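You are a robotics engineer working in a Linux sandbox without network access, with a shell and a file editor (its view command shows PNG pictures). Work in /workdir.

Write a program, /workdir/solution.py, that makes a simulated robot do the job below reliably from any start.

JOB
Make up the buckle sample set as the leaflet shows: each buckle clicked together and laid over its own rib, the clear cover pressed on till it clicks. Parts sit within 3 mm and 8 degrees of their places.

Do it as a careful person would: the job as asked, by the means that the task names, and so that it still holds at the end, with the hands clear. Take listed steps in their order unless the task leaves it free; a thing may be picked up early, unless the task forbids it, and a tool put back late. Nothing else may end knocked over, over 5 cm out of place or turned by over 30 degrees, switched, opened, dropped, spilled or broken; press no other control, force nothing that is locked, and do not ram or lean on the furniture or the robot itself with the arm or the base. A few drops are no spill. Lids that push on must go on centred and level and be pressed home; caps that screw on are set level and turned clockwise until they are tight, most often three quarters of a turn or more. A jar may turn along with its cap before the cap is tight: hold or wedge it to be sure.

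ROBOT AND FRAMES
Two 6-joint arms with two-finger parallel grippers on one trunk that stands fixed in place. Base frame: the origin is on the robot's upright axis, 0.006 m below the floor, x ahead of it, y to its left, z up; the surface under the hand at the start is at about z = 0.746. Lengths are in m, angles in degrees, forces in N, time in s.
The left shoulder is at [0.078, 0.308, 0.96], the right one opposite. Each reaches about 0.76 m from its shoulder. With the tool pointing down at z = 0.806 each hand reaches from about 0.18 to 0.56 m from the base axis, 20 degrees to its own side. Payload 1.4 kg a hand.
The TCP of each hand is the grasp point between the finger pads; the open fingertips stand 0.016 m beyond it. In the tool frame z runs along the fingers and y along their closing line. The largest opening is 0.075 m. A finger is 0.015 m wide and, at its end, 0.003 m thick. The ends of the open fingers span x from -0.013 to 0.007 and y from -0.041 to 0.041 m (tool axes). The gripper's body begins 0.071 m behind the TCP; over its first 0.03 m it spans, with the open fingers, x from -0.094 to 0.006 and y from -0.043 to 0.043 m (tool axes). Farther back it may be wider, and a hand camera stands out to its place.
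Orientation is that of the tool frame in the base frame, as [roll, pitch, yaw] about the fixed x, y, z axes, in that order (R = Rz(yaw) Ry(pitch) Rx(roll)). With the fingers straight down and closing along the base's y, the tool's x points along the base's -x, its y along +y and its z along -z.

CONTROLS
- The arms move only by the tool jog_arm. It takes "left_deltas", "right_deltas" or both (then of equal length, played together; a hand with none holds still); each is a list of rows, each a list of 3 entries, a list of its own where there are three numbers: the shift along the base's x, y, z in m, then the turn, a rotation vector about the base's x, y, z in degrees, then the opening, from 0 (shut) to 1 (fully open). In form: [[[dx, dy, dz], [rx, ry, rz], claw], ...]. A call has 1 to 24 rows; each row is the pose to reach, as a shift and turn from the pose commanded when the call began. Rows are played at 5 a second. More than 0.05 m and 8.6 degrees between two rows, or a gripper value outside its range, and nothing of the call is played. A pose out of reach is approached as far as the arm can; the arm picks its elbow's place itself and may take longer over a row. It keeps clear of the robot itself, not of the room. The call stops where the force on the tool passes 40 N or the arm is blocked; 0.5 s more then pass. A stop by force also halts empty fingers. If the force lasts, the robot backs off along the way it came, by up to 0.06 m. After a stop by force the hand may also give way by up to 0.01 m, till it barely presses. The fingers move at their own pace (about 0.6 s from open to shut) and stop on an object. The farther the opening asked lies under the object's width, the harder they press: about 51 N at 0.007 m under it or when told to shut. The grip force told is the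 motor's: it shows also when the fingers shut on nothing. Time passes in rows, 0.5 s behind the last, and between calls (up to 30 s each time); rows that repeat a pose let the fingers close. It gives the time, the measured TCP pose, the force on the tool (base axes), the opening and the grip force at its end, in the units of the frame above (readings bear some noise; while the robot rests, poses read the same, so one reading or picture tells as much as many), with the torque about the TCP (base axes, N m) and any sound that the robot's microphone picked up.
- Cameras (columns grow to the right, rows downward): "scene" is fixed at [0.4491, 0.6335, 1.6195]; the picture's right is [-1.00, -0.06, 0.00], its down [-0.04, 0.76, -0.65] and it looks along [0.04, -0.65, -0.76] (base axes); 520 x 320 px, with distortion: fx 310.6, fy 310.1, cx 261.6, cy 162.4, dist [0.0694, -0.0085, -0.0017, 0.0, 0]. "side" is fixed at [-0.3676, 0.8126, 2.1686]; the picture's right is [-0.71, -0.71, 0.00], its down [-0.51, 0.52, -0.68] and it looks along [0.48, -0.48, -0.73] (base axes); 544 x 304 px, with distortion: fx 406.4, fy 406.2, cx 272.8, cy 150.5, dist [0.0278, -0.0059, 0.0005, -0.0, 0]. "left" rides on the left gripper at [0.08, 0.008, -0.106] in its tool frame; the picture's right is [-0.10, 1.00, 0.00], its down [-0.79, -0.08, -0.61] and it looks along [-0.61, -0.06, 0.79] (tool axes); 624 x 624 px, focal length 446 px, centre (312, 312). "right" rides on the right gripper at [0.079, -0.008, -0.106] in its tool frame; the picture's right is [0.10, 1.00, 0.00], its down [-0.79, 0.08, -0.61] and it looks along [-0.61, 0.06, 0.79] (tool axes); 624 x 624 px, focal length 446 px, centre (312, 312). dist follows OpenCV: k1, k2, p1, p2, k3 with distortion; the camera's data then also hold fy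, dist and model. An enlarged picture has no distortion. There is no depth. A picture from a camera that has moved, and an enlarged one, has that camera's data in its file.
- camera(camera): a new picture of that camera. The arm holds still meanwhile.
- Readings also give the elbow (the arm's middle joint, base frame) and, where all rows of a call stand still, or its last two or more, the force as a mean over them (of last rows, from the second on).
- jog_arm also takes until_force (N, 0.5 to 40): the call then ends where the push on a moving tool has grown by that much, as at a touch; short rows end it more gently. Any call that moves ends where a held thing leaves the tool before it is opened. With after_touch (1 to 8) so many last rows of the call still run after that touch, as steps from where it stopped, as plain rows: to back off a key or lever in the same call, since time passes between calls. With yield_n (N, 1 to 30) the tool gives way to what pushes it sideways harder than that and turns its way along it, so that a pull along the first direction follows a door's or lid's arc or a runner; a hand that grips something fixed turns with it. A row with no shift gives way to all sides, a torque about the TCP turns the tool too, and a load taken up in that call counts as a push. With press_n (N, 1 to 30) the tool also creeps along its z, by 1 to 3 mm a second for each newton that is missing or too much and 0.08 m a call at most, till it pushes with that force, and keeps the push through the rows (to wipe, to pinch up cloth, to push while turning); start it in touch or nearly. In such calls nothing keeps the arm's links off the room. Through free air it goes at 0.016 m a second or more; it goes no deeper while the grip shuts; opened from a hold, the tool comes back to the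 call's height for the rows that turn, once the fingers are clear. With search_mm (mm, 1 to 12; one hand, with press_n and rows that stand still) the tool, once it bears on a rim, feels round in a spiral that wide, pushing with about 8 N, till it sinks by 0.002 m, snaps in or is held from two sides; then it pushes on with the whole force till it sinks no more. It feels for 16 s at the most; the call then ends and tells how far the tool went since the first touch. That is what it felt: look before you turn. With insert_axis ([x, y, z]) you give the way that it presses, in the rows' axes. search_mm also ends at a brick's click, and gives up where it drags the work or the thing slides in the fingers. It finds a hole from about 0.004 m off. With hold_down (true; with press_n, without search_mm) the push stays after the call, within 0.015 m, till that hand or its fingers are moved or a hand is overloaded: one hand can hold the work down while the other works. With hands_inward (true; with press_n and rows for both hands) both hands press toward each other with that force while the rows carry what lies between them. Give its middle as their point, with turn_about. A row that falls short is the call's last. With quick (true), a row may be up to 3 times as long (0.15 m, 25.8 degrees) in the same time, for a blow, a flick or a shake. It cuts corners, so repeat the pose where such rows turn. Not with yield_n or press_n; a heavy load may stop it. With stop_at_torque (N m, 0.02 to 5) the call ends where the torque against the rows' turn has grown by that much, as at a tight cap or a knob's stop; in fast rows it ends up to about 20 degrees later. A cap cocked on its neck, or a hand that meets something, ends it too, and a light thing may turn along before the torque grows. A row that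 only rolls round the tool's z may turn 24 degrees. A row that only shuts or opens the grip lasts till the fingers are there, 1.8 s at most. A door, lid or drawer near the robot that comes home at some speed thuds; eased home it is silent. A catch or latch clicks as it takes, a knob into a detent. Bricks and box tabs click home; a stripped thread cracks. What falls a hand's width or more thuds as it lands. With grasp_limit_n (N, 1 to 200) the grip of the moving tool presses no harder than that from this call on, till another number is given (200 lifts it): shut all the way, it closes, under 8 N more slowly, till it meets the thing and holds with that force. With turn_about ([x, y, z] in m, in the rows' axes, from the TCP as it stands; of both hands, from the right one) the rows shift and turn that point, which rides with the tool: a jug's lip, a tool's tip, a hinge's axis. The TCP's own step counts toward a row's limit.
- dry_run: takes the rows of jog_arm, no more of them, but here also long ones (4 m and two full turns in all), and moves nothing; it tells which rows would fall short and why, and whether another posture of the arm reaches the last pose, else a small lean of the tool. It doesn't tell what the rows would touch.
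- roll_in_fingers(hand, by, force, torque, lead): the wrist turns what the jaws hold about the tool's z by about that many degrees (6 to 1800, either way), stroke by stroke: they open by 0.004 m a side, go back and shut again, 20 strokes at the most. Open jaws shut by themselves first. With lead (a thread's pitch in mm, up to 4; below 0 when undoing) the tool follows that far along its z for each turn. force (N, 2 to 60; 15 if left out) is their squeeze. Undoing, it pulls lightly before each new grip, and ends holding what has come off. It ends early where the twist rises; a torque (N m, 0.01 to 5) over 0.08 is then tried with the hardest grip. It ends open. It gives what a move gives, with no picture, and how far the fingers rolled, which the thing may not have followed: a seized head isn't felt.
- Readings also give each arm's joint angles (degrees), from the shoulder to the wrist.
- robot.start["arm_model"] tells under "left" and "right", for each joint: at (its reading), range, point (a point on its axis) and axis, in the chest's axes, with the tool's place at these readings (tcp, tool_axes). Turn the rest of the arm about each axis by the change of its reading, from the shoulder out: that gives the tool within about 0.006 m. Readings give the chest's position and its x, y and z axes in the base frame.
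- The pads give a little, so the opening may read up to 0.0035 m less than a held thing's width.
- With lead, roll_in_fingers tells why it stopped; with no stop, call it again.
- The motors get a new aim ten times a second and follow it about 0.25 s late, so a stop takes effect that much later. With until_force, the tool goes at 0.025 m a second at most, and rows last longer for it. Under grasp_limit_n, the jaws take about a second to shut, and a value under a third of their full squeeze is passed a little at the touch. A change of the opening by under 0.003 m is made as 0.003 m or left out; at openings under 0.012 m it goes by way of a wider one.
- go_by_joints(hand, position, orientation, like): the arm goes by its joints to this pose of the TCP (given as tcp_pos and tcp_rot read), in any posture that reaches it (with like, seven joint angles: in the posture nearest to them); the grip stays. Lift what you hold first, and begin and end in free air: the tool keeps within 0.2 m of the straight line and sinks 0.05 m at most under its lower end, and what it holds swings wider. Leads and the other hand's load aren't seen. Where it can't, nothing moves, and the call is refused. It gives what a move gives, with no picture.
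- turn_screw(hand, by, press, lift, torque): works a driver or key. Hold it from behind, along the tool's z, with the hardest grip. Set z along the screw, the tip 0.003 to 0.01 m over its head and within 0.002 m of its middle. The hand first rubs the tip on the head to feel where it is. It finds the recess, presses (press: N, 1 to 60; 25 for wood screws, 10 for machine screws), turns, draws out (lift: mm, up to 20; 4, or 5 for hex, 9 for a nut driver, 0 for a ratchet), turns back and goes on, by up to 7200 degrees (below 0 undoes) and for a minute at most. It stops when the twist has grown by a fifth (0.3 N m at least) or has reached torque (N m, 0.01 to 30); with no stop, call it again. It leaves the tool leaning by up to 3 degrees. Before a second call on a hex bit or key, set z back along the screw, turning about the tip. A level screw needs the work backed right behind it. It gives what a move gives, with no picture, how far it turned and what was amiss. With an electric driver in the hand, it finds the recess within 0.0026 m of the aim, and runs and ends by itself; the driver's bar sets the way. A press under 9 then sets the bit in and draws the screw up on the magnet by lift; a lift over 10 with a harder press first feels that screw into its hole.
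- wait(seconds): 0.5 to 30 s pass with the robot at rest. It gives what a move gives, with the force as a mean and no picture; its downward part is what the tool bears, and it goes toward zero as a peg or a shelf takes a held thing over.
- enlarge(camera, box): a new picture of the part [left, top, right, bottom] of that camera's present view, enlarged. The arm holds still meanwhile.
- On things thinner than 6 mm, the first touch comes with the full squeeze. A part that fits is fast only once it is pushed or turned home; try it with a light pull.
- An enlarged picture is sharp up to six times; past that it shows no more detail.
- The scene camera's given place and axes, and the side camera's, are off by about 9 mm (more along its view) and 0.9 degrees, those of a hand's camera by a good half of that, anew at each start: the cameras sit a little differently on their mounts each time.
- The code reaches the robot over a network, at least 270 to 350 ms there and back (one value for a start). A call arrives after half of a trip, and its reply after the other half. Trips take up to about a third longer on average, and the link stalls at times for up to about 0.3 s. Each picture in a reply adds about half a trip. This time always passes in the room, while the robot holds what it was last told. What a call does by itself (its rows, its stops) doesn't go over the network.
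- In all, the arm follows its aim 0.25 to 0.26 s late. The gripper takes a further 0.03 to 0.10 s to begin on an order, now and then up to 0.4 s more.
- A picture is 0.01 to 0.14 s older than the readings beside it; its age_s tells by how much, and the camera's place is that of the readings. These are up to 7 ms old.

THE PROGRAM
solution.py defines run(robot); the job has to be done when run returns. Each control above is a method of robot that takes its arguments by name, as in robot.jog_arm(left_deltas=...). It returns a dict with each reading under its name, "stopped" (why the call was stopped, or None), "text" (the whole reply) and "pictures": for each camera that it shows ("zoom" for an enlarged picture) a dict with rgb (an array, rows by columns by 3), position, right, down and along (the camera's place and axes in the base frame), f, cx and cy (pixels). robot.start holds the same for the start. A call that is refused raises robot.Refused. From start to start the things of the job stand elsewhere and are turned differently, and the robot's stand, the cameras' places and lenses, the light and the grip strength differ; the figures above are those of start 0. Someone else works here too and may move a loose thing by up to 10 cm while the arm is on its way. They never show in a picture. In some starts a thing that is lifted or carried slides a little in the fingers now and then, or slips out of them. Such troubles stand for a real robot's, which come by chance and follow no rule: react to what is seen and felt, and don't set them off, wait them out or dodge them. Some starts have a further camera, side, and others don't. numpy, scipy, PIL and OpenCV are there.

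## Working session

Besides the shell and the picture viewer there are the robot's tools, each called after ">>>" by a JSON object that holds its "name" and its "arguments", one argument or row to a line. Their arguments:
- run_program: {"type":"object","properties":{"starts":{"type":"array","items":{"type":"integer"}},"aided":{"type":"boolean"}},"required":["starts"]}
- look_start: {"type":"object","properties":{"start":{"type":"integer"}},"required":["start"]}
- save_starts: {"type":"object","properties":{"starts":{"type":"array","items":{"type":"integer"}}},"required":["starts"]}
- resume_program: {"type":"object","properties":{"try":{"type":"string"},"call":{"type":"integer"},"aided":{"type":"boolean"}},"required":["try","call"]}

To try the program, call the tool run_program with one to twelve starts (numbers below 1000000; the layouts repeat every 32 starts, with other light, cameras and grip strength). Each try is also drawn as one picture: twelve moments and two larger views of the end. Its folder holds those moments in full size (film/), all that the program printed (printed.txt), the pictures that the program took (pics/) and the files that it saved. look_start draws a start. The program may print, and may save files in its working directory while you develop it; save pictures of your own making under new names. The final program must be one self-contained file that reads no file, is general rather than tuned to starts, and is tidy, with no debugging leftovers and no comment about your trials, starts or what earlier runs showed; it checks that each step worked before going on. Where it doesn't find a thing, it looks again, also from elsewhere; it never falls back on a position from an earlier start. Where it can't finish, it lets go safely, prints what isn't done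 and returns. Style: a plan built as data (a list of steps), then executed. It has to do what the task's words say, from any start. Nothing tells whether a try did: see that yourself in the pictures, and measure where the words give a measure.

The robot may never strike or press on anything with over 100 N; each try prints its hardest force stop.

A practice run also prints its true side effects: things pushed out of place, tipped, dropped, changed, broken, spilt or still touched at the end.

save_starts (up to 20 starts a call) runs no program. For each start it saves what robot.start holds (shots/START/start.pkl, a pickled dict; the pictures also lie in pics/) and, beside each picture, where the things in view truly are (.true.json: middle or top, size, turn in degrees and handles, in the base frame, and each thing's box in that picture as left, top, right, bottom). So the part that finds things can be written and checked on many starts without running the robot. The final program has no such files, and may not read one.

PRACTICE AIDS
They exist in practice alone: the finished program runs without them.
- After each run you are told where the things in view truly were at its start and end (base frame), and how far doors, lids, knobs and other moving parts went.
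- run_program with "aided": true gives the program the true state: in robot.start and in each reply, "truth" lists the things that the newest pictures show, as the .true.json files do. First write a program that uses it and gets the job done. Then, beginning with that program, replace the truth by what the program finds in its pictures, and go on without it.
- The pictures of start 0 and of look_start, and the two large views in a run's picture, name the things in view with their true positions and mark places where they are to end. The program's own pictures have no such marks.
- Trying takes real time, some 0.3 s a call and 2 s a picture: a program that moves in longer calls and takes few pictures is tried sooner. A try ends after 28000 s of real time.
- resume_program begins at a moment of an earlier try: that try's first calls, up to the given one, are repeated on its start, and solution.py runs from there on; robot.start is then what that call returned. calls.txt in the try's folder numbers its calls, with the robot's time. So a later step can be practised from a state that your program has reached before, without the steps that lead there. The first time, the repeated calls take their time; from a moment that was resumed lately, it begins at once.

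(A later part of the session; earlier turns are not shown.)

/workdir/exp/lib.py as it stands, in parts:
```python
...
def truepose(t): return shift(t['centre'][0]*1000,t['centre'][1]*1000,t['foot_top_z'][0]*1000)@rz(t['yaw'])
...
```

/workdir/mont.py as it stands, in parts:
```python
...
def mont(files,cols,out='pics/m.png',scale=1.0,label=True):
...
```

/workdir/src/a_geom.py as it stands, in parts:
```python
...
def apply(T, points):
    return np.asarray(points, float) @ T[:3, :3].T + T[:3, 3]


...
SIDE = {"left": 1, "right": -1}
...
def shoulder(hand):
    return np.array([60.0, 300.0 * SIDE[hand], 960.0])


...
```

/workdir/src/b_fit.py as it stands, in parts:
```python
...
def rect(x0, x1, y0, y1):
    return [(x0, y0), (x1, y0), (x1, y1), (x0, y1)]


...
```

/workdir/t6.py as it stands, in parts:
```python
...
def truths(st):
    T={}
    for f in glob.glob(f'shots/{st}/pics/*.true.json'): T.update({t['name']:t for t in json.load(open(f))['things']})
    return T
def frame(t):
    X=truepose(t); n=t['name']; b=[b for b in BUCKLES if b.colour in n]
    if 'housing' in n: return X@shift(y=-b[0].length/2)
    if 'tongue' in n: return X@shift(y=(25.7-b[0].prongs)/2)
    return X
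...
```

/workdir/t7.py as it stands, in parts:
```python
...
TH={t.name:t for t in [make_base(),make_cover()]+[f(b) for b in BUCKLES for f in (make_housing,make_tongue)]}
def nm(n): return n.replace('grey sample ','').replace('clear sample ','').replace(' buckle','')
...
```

```bash
cd /workdir && cat src/d_arm.py exp/lib.py
```

```text
# ---------------------------------------------------------------- one arm

OPEN = 75.0
FRICTION = np.array([0.47, 1.8, 0.85, 1.2, 0.87, 1.0])      # how far each joint trails its aim
BREAKAWAY = np.array([1.0, 2.4, 1.3, 1.5, 1.2, 1.4])        # how far the aim leads before it stirs
SCATTER = np.array([0.1, 0.3, 0.15, 0.1, 0.08, 0.1])        # how much a tap's step varies
LEAN = np.array([0.4, 0.0, 0.0, 0.6, 0.5, 0.55])            # takes up the gears' play on one side
SAG = np.array([0.0, 0.4, 0.1, 0.0, 0.0, 0.0])


class Trouble(Exception):
    """A step did not go as planned."""


class Arm:
    """Moves one arm by its joints and takes pictures with its camera."""

    def __init__(self, robot, hand):
        self.robot, self.hand = robot, hand
        self.bias = np.zeros(6)                     # true minus read joint angles
        self.opening, self.adrift = OPEN, True
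        self.note(robot.start)
        self.aim = self.reading
        self.mount, self.threshold = None, np.tile(1.25 * BREAKAWAY, (2, 1))

    def note(self, reply):
        self.reply = reply
        angles, sign = reply[self.hand + "_joint angles"], -SIDE[self.hand]
        q = np.array([sign * angles[0], angles[1], angles[3], angles[4],
                      sign * (90 - angles[5]), sign * angles[6]])
        J = jacobian(self.hand, q)[:3]              # the position is read finer than the angles
        rest = apply(inv(forward(self.hand, q)), 1000 * np.array(reply[self.hand + "_tcp_pos"]))
        self.reading = q + J.T @ np.linalg.solve(J @ J.T + 16 * np.eye(3), rest)
        self.width = 1000 * reply[self.hand + "_width"]
        self.force = np.array(reply[self.hand + "_contact_force"])

    @property
    def joints(self):
        return self.reading + self.bias

    @property
    def tcp(self):
        return forward(self.hand, self.joints)

    def solve(self, T):
        q = inverse(self.hand, T)
        if q is None:
            raise Trouble(f"the {self.hand} arm does not reach")
        return q

    def play(self, path, **options):
        """Aims at these joint angles one after the other; False if the robot stopped short."""
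        for first in range(0, len(path), 24):
            start, rows = forward(self.hand, self.aim), []
            for q in path[first:first + 24]:
                aim = q - self.bias - SAG
                T = forward(self.hand, aim)
                rows.append([((T - start)[:3, 3] / 1000).tolist(),
                             untwist(T @ inv(start))[3:].tolist(), float(self.opening / OPEN)])
            self.note(self.robot.jog_arm(**{self.hand + "_deltas": rows}, **options))
            self.aim = aim
            if self.reply["stopped"] or "press_n" in options:
                self.aim, self.adrift = self.reading, True
                return not self.reply["stopped"]
        return True

    def anchor(self):
        """In free air, gives the arm a known aim again after a stop or a press."""
        if self.adrift:
            T = forward(self.hand, self.reading)
            angles = Rotation.from_matrix(T[:3, :3]).as_euler("xyz", degrees=True)
            aim = self.reading
            self.note(self.robot.go_by_joints(
                hand=self.hand, position=(T[:3, 3] / 1000).tolist(), orientation=angles.tolist(),
                like=list(self.reply[self.hand + "_joint angles"])))
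            self.aim, self.adrift = aim, False

    def led(self, path):
        """The aims under which the joints follow this path in spite of their friction."""
        path = np.array([self.joints] + list(path))
        aims, lead, turned = [], np.zeros(6), path[0]
        for q in path[1:]:
            moves = np.abs(q - turned) > 0.25
            lead, turned = np.where(moves, np.sign(q - turned), lead), np.where(moves, q, turned)
            aims.append(q + lead * FRICTION)
        return aims + aims[-1:] * 2 + [path[-1] + LEAN] * 2

    def line(self, start, goal, pace):
        """Joint angles along a straight line, at most `pace` mm apart and slowing at the end."""
        step = offset(start, goal)
        count = int(np.ceil(1.5 * max(norm(step[:3]) / pace, norm(step[3:]) / 5, 1)))
        shares = np.linspace(0, 1, count + 1)[1:]
        return [self.solve(start @ twist(step * s * s * (3 - 2 * s))) for s in shares]

    def sweep(self, start, goal):
        """Joint angles from one posture to another, slowing at the end."""
        poses = [forward(self.hand, q) for q in np.linspace(start, goal, 9)]
        steps = np.array([offset(A, B) for A, B in zip(poses, poses[1:])]).reshape(-1, 2, 3)
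        count = int(np.ceil(12 * (norm(steps, axis=2) / (36, 5.5)).max())) + 1
        shares = np.linspace(0, 1, count + 1)[1:]
        return [start + (goal - start) * s * s * (3 - 2 * s) for s in shares]

    def slide(self, goal, pace=12, **options):
        return self.play(self.led(self.line(self.tcp, goal, pace)), **options)

    def travel(self, goal, floor):
        """Goes up, over and down to the goal, crossing with the TCP no lower than `floor`."""
        def raised(T):
            return shift(z=max(floor - T[2, 3], 0)) @ T
        path = self.line(self.tcp, raised(self.tcp), 25) if self.tcp[2, 3] < floor - 5 else []
        if self.adrift:
            self.play(self.led(path))
            self.anchor()
            path = []
        over = self.sweep(path[-1] if path else self.joints, self.solve(raised(goal)))
        path += [self.solve(raised(forward(self.hand, q))) for q in over]
        if goal[2, 3] < floor:
            path += self.line(raised(goal), goal, 20)
        if not self.play(self.led(path)):
            raise Trouble(f"the {self.hand} arm was stopped: {self.reply['stopped']}")

    def tap(self, step):
        """Moves joints by small angles, each with one short pulse of its aim."""
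        q, way, size = self.joints, np.sign(step), np.minimum(np.abs(step), 0.6)
        index = (way > 0).astype(int), np.arange(6)
        pulse = way * np.minimum(self.threshold[index] + 2 * size, 2.8 * BREAKAWAY)
        rest = q - 0.2 * LEAN
        path = [rest]
        for group in np.array([[0, 0, 1, 0, 1, 1], [1, 0, 0, 1, 0, 0]]):
            if (group * way).any():
                path += [rest + group * pulse, rest - 0.3 * group * way * BREAKAWAY, rest]
        self.play(path + [q + 0.5 * way * size + LEAN] * 2)
        went = (self.joints - q) * way
        change = np.clip(size - went + 0.1 * (went < 0.05), -0.25, 0.25) * np.abs(way)
        self.threshold[index] = np.clip(self.threshold[index] + change, 0.5 * BREAKAWAY, 2.5 * BREAKAWAY)

    def inch(self, goal, point, within, dive=False):
        """Taps joints till `point`, a pose in the tool's frame, is that near to the goal.

        With `dive` it need only lie on the arc that the shoulder alone would lower it along.
        Tells whether it was there already, and the posture at the goal.
        """
        for taps in range(13):
            q = self.joints
            for _ in range(2):
                J = jacobian(self.hand, q, point) / np.array(within)[:, None]
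                miss = offset(forward(self.hand, q) @ point, goal) / within
                q[1] += dive * miss[2] / J[2, 1]
            if dive:
                along = np.eye(6) - np.outer(J[:, 1] / J[2, 1], np.eye(6)[2])
                J, miss = along @ J, along @ miss
            if np.abs(miss).max() < 1 or taps == 12:
                self.taps = taps
                return taps == 0, q
            choices = []
            for used in itertools.product((0, 1), (0,), *[(0, 1)] * 4):
                A = J * used
                step = np.linalg.solve(A.T @ A + 0.05 * np.eye(6), A.T @ miss)
                cost = np.sum((miss - A @ step) ** 2) + np.sum((A * SCATTER) ** 2) + 0.1 * sum(used)
                choices.append((cost, step))
            self.tap(min(choices[1:], key=lambda choice: choice[0])[1])

    def grip(self, opening, **options):
        self.opening = opening
        self.play([self.aim + self.bias + SAG] * 3, **options)

    def find_mount(self, picture):
        """Finds where the camera truly sits on the hand, from the fingers in its picture."""
        given = inv(forward(self.hand, self.reading)) @ camera_pose(picture)
        fit = Fit(View(picture, given), finger_shape(self.width), np.eye(4),
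                  (6, 4, 6, 0.3, 0.3, 0.3), (12, 8, 5, 3, 2, 1, 1))
        self.mount = inv(fit.pose) @ given
        self.lens = {key: picture[key] for key in ("rgb", "f", "cx", "cy")}
        return fit.score > 0.6

    def look(self, point=None, radius=None):
        """A new view; with a point, enlarged so that it shows `radius` mm round it."""
        camera = self.tcp @ self.mount
        if point is None:
            picture = self.robot.camera(camera=self.hand)["pictures"][self.hand]
        else:
            box = View(self.lens, camera).box(point, radius)
            picture = self.robot.enlarge(camera=self.hand, box=box)["pictures"]["zoom"]
        return View(picture, camera, [(hand_solids(self.width), self.tcp)])
import pickle,os
np.set_printoptions(precision=2,suppress=True,linewidth=170)
def truepose(t): return shift(t['centre'][0]*1000,t['centre'][1]*1000,t['foot_top_z'][0]*1000)@rz(t['yaw'])
def hold(x,y,z,yaw,tilt=0):
    G=rz(yaw)@ry(-tilt)@DOWN@shift(1,0,5-TIP)
    return shift(x,y,z-apply(G,[(5.3,0,TIP),(-7,0,TIP-1.5)])[:,2].min())@G
def viewpose(arm,P,d,roll,tilt=0,lean=0):
    a=P-shoulder(arm.hand); R=rz(np.degrees(np.arctan2(a[1],a[0])))@ry(-tilt)@rx(lean)@rz(roll)@DOWN
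    return shift(*P)@R@shift(*(-arm.mount[:3,3]-d*np.array([-.4,0,.916])))
def init(v,S,X,r=12):
    return max((Fit(v,S,X@shift(a,b),(20,20,8,3,3,5),(12,8,5,3,2,1),prior=X) for a in (-r,0,r) for b in (-r,0,r)),key=lambda f:f.score)
N=[0]
def dump(v,tag,*items):
    img=(255*(np.clip(v.rgb[...,::-1],0,255)/255)**.7).astype(np.uint8).copy()
    for S,X,scr in items:
        P,_,_,_,o,_=S.seen_from(v,X,scr)
        for p,oo in zip(v.project(apply(X,P)),o): cv2.circle(img,tuple(int(a) for a in p*16),12,(255,0,255) if oo else (255,255,0),-1,cv2.LINE_AA,4)
    cv2.imwrite(f'v{N[0]:02d}_{tag}.png',img); N[0]+=1
class Rig:
    def __init__(s,robot):
        s.robot=robot; s.arms={h:Arm(robot,h) for h in SIDE}; s.BS=base_shape(); s.truth={t['name']:t for t in robot.start.get('truth',[])}
    def park(s,a): a.travel(shift(300,330*SIDE[a.hand],900)@DOWN,s.B[2,3]+90)
    def calibrate(s):
        X0=truepose(s.truth['grey sample base']); obs=[]
        for h,a in s.arms.items(): assert a.find_mount(s.robot.start['pictures'][h])
        s.B=X0
        for h,a in s.arms.items():
            X=X0
            for roll,tilt,lean in ((-90,10,0),(-30,-5,20),(30,30,-20),(90,10,0)):
                for more in range(0,50,5):
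                    T=viewpose(a,X[:3,3],240,roll,tilt+more,lean)
                    if leeway(h,T)>5: break
                a.travel(T,X[2,3]+70); v=a.look(); F=init(v,s.BS,X,20)
                if F.score>.7: X=level(F.pose); obs.append((h,a.reading,inv(a.tcp)@F.pose))
                else: print('bad view',F.score)
            s.park(a)
        def model(p): return {'left':p[:6],'right':p[6:12]},shift(*p[12:15])@rz(p[15])
        W=[]
        for h,q,rel in obs:
            X=forward(h,q)@rel; J=np.array([offset(X,forward(h,q+d)@rel) for d in np.eye(6)*0.2]).T
            W.append(inv(np.linalg.cholesky(J@J.T+np.diag([.3,.3,.5,.3,.3,.15])**2)))
        def res(p):
            b,X=model(p); return np.concatenate([w@offset(X,forward(h,q+b[h])@rel) for w,(h,q,rel) in zip(W,obs)]+[p[:12]/2])
        b,s.B=model(least_squares(res,np.r_[np.zeros(12),X0[:3,3],yaw_of(X0)],loss='soft_l1').x)
        for h,a in s.arms.items(): a.bias=b[h]
        s.fix=s.B@inv(X0); s.z=s.B[2,3]; print('bias',b,offset(X0,s.B))
    def save(s,**k): pickle.dump((s.B,s.fix,s.truth,{h:{k:v for k,v in vars(a).items() if k in('bias','mount','aim','opening','adrift','threshold')} for h,a in s.arms.items()},k),open('state_%d.pkl'%round(max(a.reply['time_s'] for a in s.arms.values())),'wb'))
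    def load(s,f):
        s.B,s.fix,s.truth,A,k=pickle.loads(f); s.z=s.B[2,3]
        for h in A: vars(s.arms[h]).update(A[h],lens=dict(rgb=np.zeros((624,624,3)),f=446,cx=312,cy=312))
        return k
    def pick(s,a,S,X,G,w,mid):
        a.opening=75; a.travel(shift(z=45)@X@G,s.z+70); v=a.look(); F=init(v,S,X); X=level(F.pose); print('found',F.score,offset(X,F.pose)[3:5],X[2,3]-s.z); dump(v,'find',(S,F.pose,()))
        a.opening=min(75,w+24); a.slide(X@G); print('at grasp',offset(X@G,a.tcp)); print("settled",offset(X@G,a.tcp))
        v=a.look(); F=Fit(v,S,X,(4,4,4,1,1,2),(6,4,2,1,1)); print('pre',F.score,offset(X,F.pose)); dump(v,'pre',(S,F.pose,()))
        a.grip(0); print('width',a.width); a.slide(shift(z=40)@a.tcp)
        v=a.look(); F=Fit(v,S,a.tcp@inv(G),(4,4,4,3,3,3),(6,4,2,1,1)); print('held',F.score,offset(a.tcp@inv(G),F.pose)); dump(v,'held',(S,F.pose,()))
        return inv(F.pose)@a.tcp
    def both(s,a,S,G,tag,scr=()):
        v=a.look(); F=Fit(v,S,a.tcp@inv(G),(2,2,2,2,2,2),(4,2,1,1),scr); sc=[(S.solids,F.pose)]+list(scr)
        FB=max((Fit(v,s.BS,s.B@shift(y=dy),(6,6,2,.5,.5,3),(6,4,2,1,1),sc) for dy in (0,6,12)),key=lambda f:f.score); dump(v,tag,(S,F.pose,scr),(s.BS,FB.pose,sc)); s.B=FB.pose
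        return F,FB
def snd(a): return [l for l in a.reply['text'].split('\n') if not l.startswith(('time_s','left_','right_','chest','left joints','right joints'))]
```

```bash
cd /workdir && cat exp/e2.py exp/e4.py exp/e5.py exp/verbose.py; cat dev.py t6.py t7.py c3.py mont.py; ls runs runs/021* ; cat shots/0/pics/000_scene.true.json | head -60; ls start0/pics
```

```text
def run(robot):
    g=Rig(robot); g.calibrate(); g.save(); a=g.arms['left']; b=BUCKLES[1]; S=housing_shape(b)
    X=g.fix@truepose(g.truth['green buckle housing'])@shift(y=-b.length/2)
    G=g.pick(a,S,X,hold(0,b.slot_y,3,90),b.width,None)
    up=shift(z=b.rib_height+4)
    a.travel(g.B@b.seat@up@G,g.z+60)
    for i in range(4):
        F,FB=g.both(a,S,G,'over'); G=inv(F.pose)@a.tcp; print('over',round(F.score,2),round(FB.score,2),FB.count,offset(g.B@b.seat@up,F.pose),np.sqrt(np.diag(FB.cov)))
        T=g.B@b.seat@up@G; a.settle(T); print('   read',offset(T@inv(G),a.tcp@inv(G)))
    g.save(G=G)
    for z in (b.rib_height-2,b.rib_height-7,-1):
        a.settle(g.B@b.seat@shift(z=z)@G)
        F,FB=g.both(a,S,G,'down'); G=inv(F.pose)@a.tcp; print('down',round(F.score,2),round(FB.score,2),FB.count,offset(g.B@b.seat,F.pose),a.force)
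    a.grip(b.width+16); a.slide(shift(z=40)@a.tcp); v=a.look(); g.park(a); g.save()
def run(robot):
    g=Rig(robot); G=g.load(STATE)['G']; a=g.arms['left']; b=BUCKLES[1]; S=housing_shape(b); g.z=738.2; rng=np.random.default_rng(0)
    lip=b.seat@shift(z=b.rib_height-.3)
    for trial in range(6):
        a.slide(g.B@lip@shift(*rng.uniform(-15,15,2),40)@G); a.slide(g.B@lip@shift(z=8)@G)
        for i in range(6):
            F,FB=g.both(a,S,G,'over'); G=inv(F.pose)@a.tcp
            q0=a.joints; e=min((offset(g.B@lip,forward('left',q0+np.eye(6)[1]*d)@inv(G)) for d in np.arange(-1,3,.01)),key=lambda o:abs(o[2]))
            _,q=a.inch(g.B@lip,inv(G),(.5,.5,1,1,1,.6),True); print('  arc err',e,'taps',a.taps,'gap',(q-a.joints)[1].round(2))
            if a.taps==0: break
        q0=a.joints; a.play([u+LEAN+[0,1.8,0,0,0,0] for u in np.linspace(q0,q+[0,.6,0,0,0,0],5)]); B0=g.B
        F,FB=g.both(a,S,G,'down'); print('down',offset(g.B@b.seat,F.pose),a.joints-q,offset(B0,g.B)[:3])
        a.slide(shift(z=25)@a.tcp,pace=6)
    print(a.threshold)
def run(robot):
    g=Rig(robot); g.load(STATE); a=g.arms['right']; b=BUCKLES[2]; g.z=738.2
    G=b.seat@hold(0,b.slot_y,2,180); a.opening=30; a.travel(g.B@shift(z=25)@G,g.z+70); v=a.look(); g.B=init(v,g.BS,g.B,5).pose
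    a.slide(g.B@G,6); a.grip(0); print(a.width,a.force); a.slide(shift(z=30)@a.tcp); print(a.force); v=a.look(); F=init(v,g.BS,a.tcp@inv(G),5); print(F.score,offset(a.tcp@inv(G),F.pose)); dump(v,'base',(g.BS,F.pose,())); G=inv(F.pose)@a.tcp
    g.B=shift(315,-10,g.z)@rz(-115); a.travel(g.B@shift(z=2)@G,g.z+60); a.grip(25); a.slide(shift(z=60)@a.tcp); g.park(a)
    a=g.arms['left']; S=cover_shape(); X=g.fix@truepose(g.truth['clear sample cover'])
    for tilt in range(20,60,3):
        G=hold(0,0,ROOF+3,90,tilt)
        if leeway('left',X@G,shift(z=45)@X@G)>2: break
    print('tilt',tilt); G=g.pick(a,S,X,G,47.6,None); g.save(G=G)
    a.travel(g.B@shift(z=35)@G,g.z+110); g.save(G=G)
    F,FB=g.both(a,S,G,'over'); print(F.score,FB.score,offset(g.B,F.pose),offset(a.tcp@inv(G),F.pose))
_play=Arm.play
def play(s,path,**k):
    r=_play(s,path,**k); print('  P',s.hand[0],len(path),s.reading.round(0),'read-aim',s.reading-s.aim,s.force,snd(s)); return r
Arm.play=play
import glob,pickle,json
for f in sorted(glob.glob('/workdir/src/*.py')): exec(compile(open(f).read(),f,'exec'))
import mont
np.set_printoptions(precision=2,suppress=True,linewidth=170)
def loadpic(f):
    p=json.load(open(f[:-4]+'.json'));p['rgb']=cv2.imread(f)[...,::-1].copy();return p
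def draw(view,shape,X,screens=(),img=None,k=1,col=(255,0,255),gamma=0.7):
    if img is None: img=cv2.resize((255*(np.clip(view.rgb[...,::-1],0,255)/255)**gamma).astype(np.uint8),None,fx=k,fy=k,interpolation=cv2.INTER_CUBIC)
    P,_,_,_,o,_=shape.seen_from(view,X,screens)
    for p,oo in zip(view.project(apply(X,P)),o): cv2.circle(img,tuple(int(a) for a in ((p+.5)*k-.5)*16),14,col if oo else (255,255,0),-1,cv2.LINE_AA,4)
    return img
def truepose(t): return shift(t['centre'][0]*1000,t['centre'][1]*1000,t['foot_top_z'][0]*1000)@rz(t['yaw'])

def calibrate(build,p,items,free,rounds=6,reach=(2,1),sp=(30,30,30,8,8,20),wp=0.3):
    """items: [view,X,screens,kwargs,prior]; joint Gauss-Newton over shape parameters and poses"""
    from scipy.spatial import cKDTree
    p=dict(p); Wp=np.diag(0.02/np.square(np.array(sp,float)))
    for it in range(rounds):
        cache={}
        def get(kw):
            key=str(kw)
            if key not in cache:
                S=build(**p,**kw); dS=[]
                for n in free:
                    for e in (0.003,-0.003):
                        S2=build(**{**p,n:p[n]+e},**kw)
                        if len(S2.rows)==len(S.rows): break
                    dS.append((S2.rows-S.rows)/e if len(S2.rows)==len(S.rows) else 0*S.rows)
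                cache[key]=S,dS
            return cache[key]
        H=np.eye(len(free))*wp; g=np.zeros(len(free)); sc=[];rs=[];back=[]
        for item in items:
            v,X,scr,kw,pr=item; S,dS=get(kw)
            e=find_edges(v,S,X,reach[0] if it<rounds/2 else reach[-1],scr)
            if e is None: continue
            P,o,d,c,s,ol=e; keep=S.seen_from(v,X,scr)[5]; sc.append(np.mean((np.abs(d)<np.maximum(.45,.9/s))&(c>.025)))
            A=np.hstack([o,np.radians(np.cross(P,o))]); bul=(o*(S.rows[keep,6:9]+S.rows[keep,9:12])).sum(1); ry_=P-apply(inv(X),v.eye); bul=np.where((ry_*S.rows[keep,6:9]).sum(1)*(ry_*S.rows[keep,9:12]).sum(1)>0,1+.3*bul,bul)
            Bm=np.stack([(D[keep,:3]*o).sum(1)+D[keep,15]*(1-bul) for D in dS],1)
            w=np.minimum(c/0.06,1)**2/(1+(d/(1.0 if it<rounds/2 else 0.3))**2)**2; J=np.hstack([A,Bm]); M=J.T@(J*w[:,None]); r=J.T@(w*d); M[:6,:6]+=Wp; r[:6]+=Wp@offset(X,pr)
            K=M[6:,:6]@inv(M[:6,:6]); H+=M[6:,6:]-K@M[:6,6:]; g+=r[6:]-K@r[:6]; rs.append(np.median(np.abs(d))); back.append((item,M,r))
        x=np.linalg.solve(H,g)
        for item,M,r in back: item[1]=item[1]@twist(np.linalg.solve(M[:6,:6],r[:6]-M[:6,6:]@x))
        for n,a in zip(free,x): p[n]=round(float(p[n]+a),2)
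    print(', '.join(f'{n}={p[n]}' for n in free)); print('  score',np.sort(sc)[:8],'med',np.median(sc).round(2),'res',np.median(rs).round(3))
    return p
def read(r,h): return pose(Rotation.from_euler('xyz',r[h+'_tcp_rot'],degrees=True).as_matrix(),np.array(r[h+'_tcp_pos'])*1000)
from dev import *
exec(open('exp/lib.py').read())
def truths(st):
    T={}
    for f in glob.glob(f'shots/{st}/pics/*.true.json'): T.update({t['name']:t for t in json.load(open(f))['things']})
    return T
def frame(t):
    X=truepose(t); n=t['name']; b=[b for b in BUCKLES if b.colour in n]
    if 'housing' in n: return X@shift(y=-b[0].length/2)
    if 'tongue' in n: return X@shift(y=(25.7-b[0].prongs)/2)
    return X
if __name__=='__main__':
  for st in range(32):
    out=[]
    for n,t in sorted(truths(st).items()):
        if 'leaf' in n: continue
        X=frame(t); b=[b for b in BUCKLES if b.colour in n]
        if 'housing' in n: gr=[(0,b[0].slot_y,3,a) for a in (90,270)]+[(0,b[0].length/2,1.5,a) for a in (0,180)]
        elif 'tongue' in n: gr=[(0,-14,3,a) for a in (90,270)]
        elif 'cover' in n: gr=[(0,0,ROOF+3,a) for a in (0,90,180,270)]
        else: gr=[(*apply(b.seat,[0,b.slot_y,2]),a) for b in BUCKLES for a in (0,90,180,270)]
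        r='  X  '
        for skew,tilt in itertools.product((0,12,-12,24,-24),range(0,52,3)):
            ok=[h for h in SIDE for x,y,z,a in gr if leeway(h,X@hold(x,y,z,a+skew,tilt))>4]
            if ok: r=f'{ok[0][0]}{tilt:2d}'+(f'/{abs(skew)}' if skew else '   '); break
        out.append(r)
    print(st,*out)
  print(sorted(truths(0)))
  for tilt in (0,15):
   for yaw in (-130,-110,-90):
    print('tilt',tilt,'yaw',yaw)
    for x in range(280,420,20):
        row=''
        for y in range(-100,101,20):
            B=shift(x,y,740)@rz(yaw); s=0
            for k,h in enumerate(SIDE):
                s+=(k+1)*all(leeway(h,B@b.seat@hold(0,b.slot_y,14,90,tilt))>10 and leeway(h,B@b.seat@hold(0,-75,5,90,tilt))>10 and max(leeway(h,B@b.seat@hold(0,20,20,a,tilt)) for a in (0,180))>10 for b in BUCKLES)
            row+='.lrB'[s]
        print('  ',x,row)
from t6 import *
import time
TH={t.name:t for t in [make_base(),make_cover()]+[f(b) for b in BUCKLES for f in (make_housing,make_tongue)]}
def nm(n): return n.replace('grey sample ','').replace('clear sample ','').replace(' buckle','')
if __name__=='__main__':
  ims=[]
  for st in range(32):
    s=pickle.load(open(f'shots/{st}/start.pkl','rb')); line=f'{st:2d}'
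    for cam in ('scene','side'):
        v=View(s['pictures'][cam]); T={nm(t['name']):t for t in json.load(open(f'shots/{st}/pics/000_{cam}.true.json'))['things']}
        C={z:Chart(v,742+z) for z in (8,42)}
        for n,th in TH.items():
            if n not in T: line+='     -'; continue
            d=[norm(p[:2]-1000*np.array(T[n]['centre'][:2])) for p in C[42 if n=='cover' else 8].spots(th.colour,8)]; k=[i for i,x in enumerate(d) if x<(50 if cam=='scene' else 70)]
            line+=f'  {k[0]}:{d[k[0]]:2.0f}' if k else '  MISS'
        line+=' |'
        if cam=='scene':
            c=C[8]; im=(255*(c.rgb[...,::-1]/255)**.8).astype(np.uint8).copy(); im[c.wood]//=2
            P=c.table(np.r_[1000*np.array(truths(st)['grey sample base']['centre'][:2]),750]); H=cv2.convexHull(((P-(150,-780))/4).astype(np.int32)); cv2.polylines(im,[H],True,(255,0,255)); ims.append(np.ascontiguousarray(im.transpose(1,0,2)[::-1,::-1]))
    print(line)
  print(list(TH)); mont.mont(ims,5,scale=.85)
from dev import *
WHITE=(0.15,0.15,-1)
def hand_solids(w):
    out=[prism(rect(-94,6,-75,75),-100,-64)]
    for s in (1,-1):
        lv=[[(x,s*(w/2+y),z) for x in (xn,xf) for y in (g,t)] for z,xn,xf,g,t in ((16,5.3,-7,0,3),(-12,6,-30,0.5,7.6),(-70,6,-84,2,32))]
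        out+=[hull(lv[0]+lv[1]),hull(lv[1]+lv[2])]
    return out
exec(open('c2.py').read().split('items=[]')[0].split('import time')[1])
FP=dict(xn0=5.26, xf0=-7.15, xf1=-33.23, xf2=-53.66, t0=2.83, t1=7.38, t2=23.02, xn1=5.83, xn2=6.18, z1=-11.75, zf=14.54, g1=0.76, g2=2.37, gf=-0.29,g=0.25)
def mounts(start):
    st=pickle.load(open(f'shots/{start}/start.pkl','rb')); M={}
    for h in SIDE:
        C=inv(read(st,h))@camera_pose(st['pictures'][h]); F=Fit(View(st['pictures'][h],C),fingers(75,**FP),np.eye(4),(6,4,6,.3,.3,.3),(12,8,5,3,2,1,1)); M[h]=inv(F.pose)@C; assert F.score>.8
    return M
def views(run,start,tags):
    M=mounts(start)
    for s in pickle.load(open(f'runs/{run}_start{start}/data.pkl','rb'))['shots']:
        if s['tag'] in tags: s['start']=start; yield s,View(s['pic'],s['T']@M[s['h']],[(hand_solids(s['w']*1000),s['T'])])
def base(zf=3,dx=97,dy=49,zd=11,r=0.5,ribs=True,zr=25,t=5,x0=-70,x1=-8,x2=62,y0=25,y1=27,y2=29,cut=3,rr=0.8):
    S=Shape(2.5)
    S.rim(rect(-102,102,-54,54),zf,1,WHITE,r); S.rim(rect(-dx,dx,-dy,dy),zd,1,WHITE,r)
    S.solids=[prism(rect(-102,102,-54,54),zf-0.3,zf),prism(rect(-dx,dx,-dy,dy),zf-0.3,zd)]
    S.rim(rect(-102,102,-54,54),zf-0.3,-1,WHITE,0)
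    S.spacing=1.5
    for x,y,w in ((x0,y0,25),(x1,y1,32),(x2,y2,40)):
        R=rect(x-(w-cut)/2,x+(w-cut)/2,y-t/2,y+t/2); S.solids.append(prism(R,zd-1,zr))
    return S
if __name__=='__main__':
    items=[];meta=[]
    for start in (1,3):
        for s,v in views('005',start,['base']):
            X=truepose(s['truth']['grey sample base']); F=Fit(v,base(),X,(20,20,10,4,4,5),(30,20,12,8,5,3,2)); items.append([v,F.pose,(),{},X]); meta.append(s)
    p=dict(zf=3,dx=97,dy=49,zd=11)
    p=calibrate(base,p,items,['dx','dy','zd'],reach=(3,1),rounds=8)
    pickle.dump([(m['start'],m['h'],m['T'],m['cmd'],i[1],i[4]) for m,i in zip(meta,items)],open('basefits.pkl','wb'))
    xs=np.arange(-105,105,0.125);ys=np.arange(57,-57,-0.125);x,y=np.meshgrid(xs,ys)
    def orth(z,rows,grad):
        O=[]
        for v,X,*_ in items[::2]:
            o=sample(v.rgb,v.project(apply(X,np.dstack([x[rows],y[rows],0*x[rows]+z])))); o=o/np.median(o[:,200:-200],(0,1))
            O.append(o)
        return np.clip((np.median(O,0)-1)*grad+200,0,255).astype(np.uint8)[...,::-1]
    im=np.vstack([orth(p['zd'],slice(0,340),300),orth(p['zd'],slice(730,None),200),orth(p['zd']+10,slice(160,310),400),orth(p['zd']+12,slice(160,310),400),orth(p['zd']+14,slice(160,310),400)])
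    cv2.imwrite('pics/m.png',im)
import sys,cv2,numpy as np
def mont(files,cols,out='pics/m.png',scale=1.0,label=True):
    ims=[cv2.imread(f) if isinstance(f,str) else f for f in files]
    ims=[cv2.resize(i,None,fx=scale,fy=scale,interpolation=cv2.INTER_AREA if scale<1 else cv2.INTER_CUBIC) for i in ims]
    h=max(i.shape[0] for i in ims); w=max(i.shape[1] for i in ims)
    rows=(len(ims)+cols-1)//cols
    M=np.zeros((rows*h,cols*w,3),np.uint8)
    for k,i in enumerate(ims):
        if label and isinstance(files[k],str):
            p=files[k].split('/'); cv2.putText(i,(p[1] if len(p)>2 else '')+' '+p[-1][:-4],(3,12),0,0.4,(255,0,255),1)
        M[k//cols*h:k//cols*h+i.shape[0],k%cols*w:k%cols*w+i.shape[1]]=i
    cv2.imwrite(out,M)
if __name__=='__main__':
    mont(sys.argv[3:],int(sys.argv[1]),scale=float(sys.argv[2]))
runs:
003_start1
004_start0
005_start1
005_start3
006_start3
007_start7
008_start7
009_start3
010_start3
011_start3
012_start3
013_start3
014_start3
015_start3
016_start3
017_start3
018_start3
019_start3
020_start3
021_start3

runs/021_start3:
calls.txt
film
film.png
pics
printed.txt
solution.py
state_254.pkl
v00_base.png
v01_find.png
v02_pre.png
v03_held.png
{"time_s": 0.0, "things": [{"name": "grey sample base", "centre": [0.484, -0.043, 0.759], "size": [0.204, 0.108, 0.025], "yaw": -61.0, "tilt": 0, "foot_top_z": [0.746, 0.771], "box": [236, 152, 288, 203]}, {"name": "red buckle housing", "centre": [0.555, 0.142, 0.752], "size": [0.034, 0.012, 0.04], "yaw": -71.0, "tilt": 90, "foot_top_z": [0.746, 0.758], "box": [229, 213, 243, 227]}, {"name": "green buckle housing", "centre": [0.391, 0.226, 0.753], "size": [0.041, 0.013, 0.044], "yaw": -90.0, "tilt": 90, "foot_top_z": [0.746, 0.759], "box": [280, 240, 296, 255]}, {"name": "black buckle housing", "centre":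 [0.598, 0.319, 0.754], "size": [0.049, 0.015, 0.049], "yaw": -51.0, "tilt": 90, "foot_top_z": [0.746, 0.761], "box": [201, 262, 226, 289]}, {"name": "red buckle tongue", "centre": [0.55, -0.213, 0.752], "size": [0.034, 0.012, 0.05], "yaw": -88.0, "tilt": 90, "foot_top_z": [0.746, 0.758], "box": [240, 137, 253, 145]}, {"name": "green buckle tongue", "centre": [0.428, -0.211, 0.753], "size": [0.041, 0.013, 0.054], "yaw": -105.0, "tilt": 90, "foot_top_z": [0.746, 0.759], "box": [270, 137, 286, 148]}, {"name": "black buckle tongue", "centre": [0.677, -0.417, 0.754], "size": [0.049, 0.015, 0.059], "yaw": -101.0, "tilt": 90, "foot_top_z": [0.746, 0.761], "box": [213, 102, 230, 112]}, {"name": "clear sample cover", "centre": [0.657, -0.024, 0.77], "size": [0.199, 0.103, 0.047], "yaw": -83.0, "tilt": 0, "foot_top_z": [0.746, 0.793], "box": [194, 152, 227, 203]}]}000_left.json
000_left.png
000_right.json
000_right.png
000_scene.json
000_scene.png
000_side.json
000_side.png
```

View /workdir/start0/pics/000_scene.png

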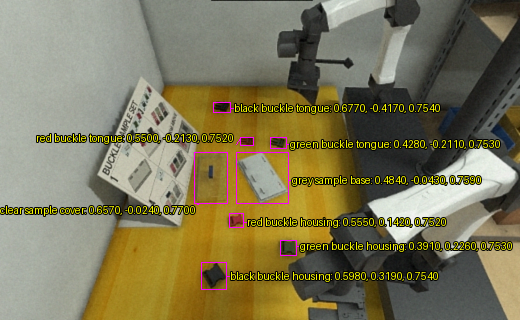

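```bash
cd /workdir && cat > t8.py <<'E'
from t7 import *
ims=[]
for st in range(32):
    T={nm(n):t for n,t in truths(st).items()}
    im=np.full((330,470,3),255,np.uint8)
    f=lambda P:np.c_[235-P[:,1]/2.6,340-P[:,0]/2.6].astype(np.int32)
    for n,t in T.items():
        if n in TH:
            th=TH[n]; X=frame(t); P=apply(X,[(x,y,0) for x,y in rect(th.low[0],th.high[0],th.low[1],th.high[1])])
            col={'red':(0,0,255),'green':(0,160,0),'black':(0,0,0),'white':(150,150,150),'blue':(255,0,0)}[th.colour]
            cv2.polylines(im,[f(P)],True,col,1); cv2.polylines(im,[f(apply(X,[th.middle,th.middle+(0,th.high[1]-th.middle[1]+8,0)]))],False,col,1)
        else:
            X=truepose(t); s=np.array(t['size'])*500; cv2.circle(im,tuple(f(X[None,:3,3])[0]),4,(0,128,255),-1); 
            if st<6: print(n,t)
    for h in SIDE:
        cv2.circle(im,tuple(f(shoulder(h)[None])[0]),int(490/2.6),(200,200,200),1)
    cv2.putText(im,str(st),(5,20),0,.6,(0,0,0)); cv2.rectangle(im,(0,0),(469,329),(0,0,0)); ims.append(im)
mont.mont(ims[:16],4,out='pics/m.png',scale=1); mont.mont(ims[16:],4,out='pics/m2.png',scale=1)
E
python3 t8.py; cat runs/021_start3/printed.txt | tail -40
```

```text
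  P r 13 [ 39.  48.  78.  52.   2. -73.] read-aim [-0.18  0.47 -0.33 -0.13 -0.47 -0.43] [ 0.2 -0.1 -0.7] []
  P r 11 [ 39.  50.  80.  47.   1. -73.] read-aim [-0.11  0.16 -0.14 -0.06 -0.36 -0.65] [ 0.3 -0.6  0. ] []
  P r 3 [ 39.  50.  80.  47.   1. -73.] read-aim [-0.07  0.16 -0.11 -0.04 -0.38 -0.65] [-0.4 -1.2 -0.2] []
4.4 [-0.4 -1.2 -0.2]
  P r 8 [ 39.  48.  79.  52.   1. -73.] read-aim [-0.43  0.86  0.5  -1.22 -0.41 -0.55] [-0.1  0.  -1.8] []
[-0.1  0.  -1.8]
0.7892376681614349 [ 2.47  0.1  -4.11 -0.69  0.11  0.02]
  P r 19 [ 44.  38. 102.  38.   0. -25.] read-aim [-0.33  0.51  0.31 -0.13 -0.75 -0.48] [ 0.2 -0.4 -1.9] []
  P r 3 [ 44.  38. 102.  38.   1. -25.] read-aim [-0.36  0.51  0.32 -0.12 -0.66 -0.48] [ 0.3 -0.3 -1.1] []
  P r 12 [ 44.  31.  98.  49.   0. -25.] read-aim [-0.32  0.31  0.31 -1.02 -0.61 -0.55] [-0.9 -0.7 -0.5] []
  P r 23 [ -5.   5. 116.  56.   1.  -9.] read-aim [ 0.08 -0.31 -0.07 -0.86 -0.44 -0.51] [-0.4 -0.1 -0.1] []
tilt 44
  P l 28 [-27.  72.  30.  35.  11. -14.] read-aim [-0.04  0.17 -0.43 -0.07 -0.63 -0.33] [ 3.2 -0.6 -0.1] []
found 0.825531914893617 [-0.04  0.02] 0.01913370392321667
  P l 11 [-27.  77.  30.  30.  11. -15.] read-aim [-0.1   0.29 -0.85 -0.17 -0.51 -0.62] [-1.   0.4  1.3] []
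at grasp [-6.91  2.42 -2.38 -0.05 -0.59 -0.42]
settled [-6.91  2.42 -2.38 -0.05 -0.59 -0.42]
pre 0.7922705314009661 [ 1.   -0.97 -0.36  0.13 -0.27 -0.58]
  P l 3 [-27.  77.  30.  30.  11. -15.] read-aim [-0.09  0.29 -0.85 -0.17 -0.51 -0.62] [-2.9  1.6 -0.4] []
width 47.0
  P l 10 [-27.  79.  18.  41.  11. -15.] read-aim [-0.28  1.55 -2.26  1.67 -0.5  -0.55] [-1.2  0.2 -1.2] []
held 0.09289617486338798 [ 0.76 -0.45  1.95 -0.09  0.77  0.85]
Traceback (most recent call last):
  File "solution.py", line 730, in run
    a.travel(g.B@shift(z=35)@G,g.z+110); g.save(G=G)
    ~~~~~~~~^^^^^^^^^^^^^^^^^^^^^^^^^^^
  File "solution.py", line 569, in travel
    path = self.line(self.tcp, raised(self.tcp), 25) if self.tcp[2, 3] < floor - 5 else []
           ~~~~~~~~~^^^^^^^^^^^^^^^^^^^^^^^^^^^^^^^^
  File "solution.py", line 552, in line
    return [self.solve(start @ twist(step * s * s * (3 - 2 * s))) for s in shares]
            ~~~~~~~~~~^^^^^^^^^^^^^^^^^^^^^^^^^^^^^^^^^^^^^^^^^^^
  File "solution.py", line 507, in solve
    raise Trouble(f"the {self.hand} arm does not reach")
<run_path>.Trouble: the left arm does not reach
```

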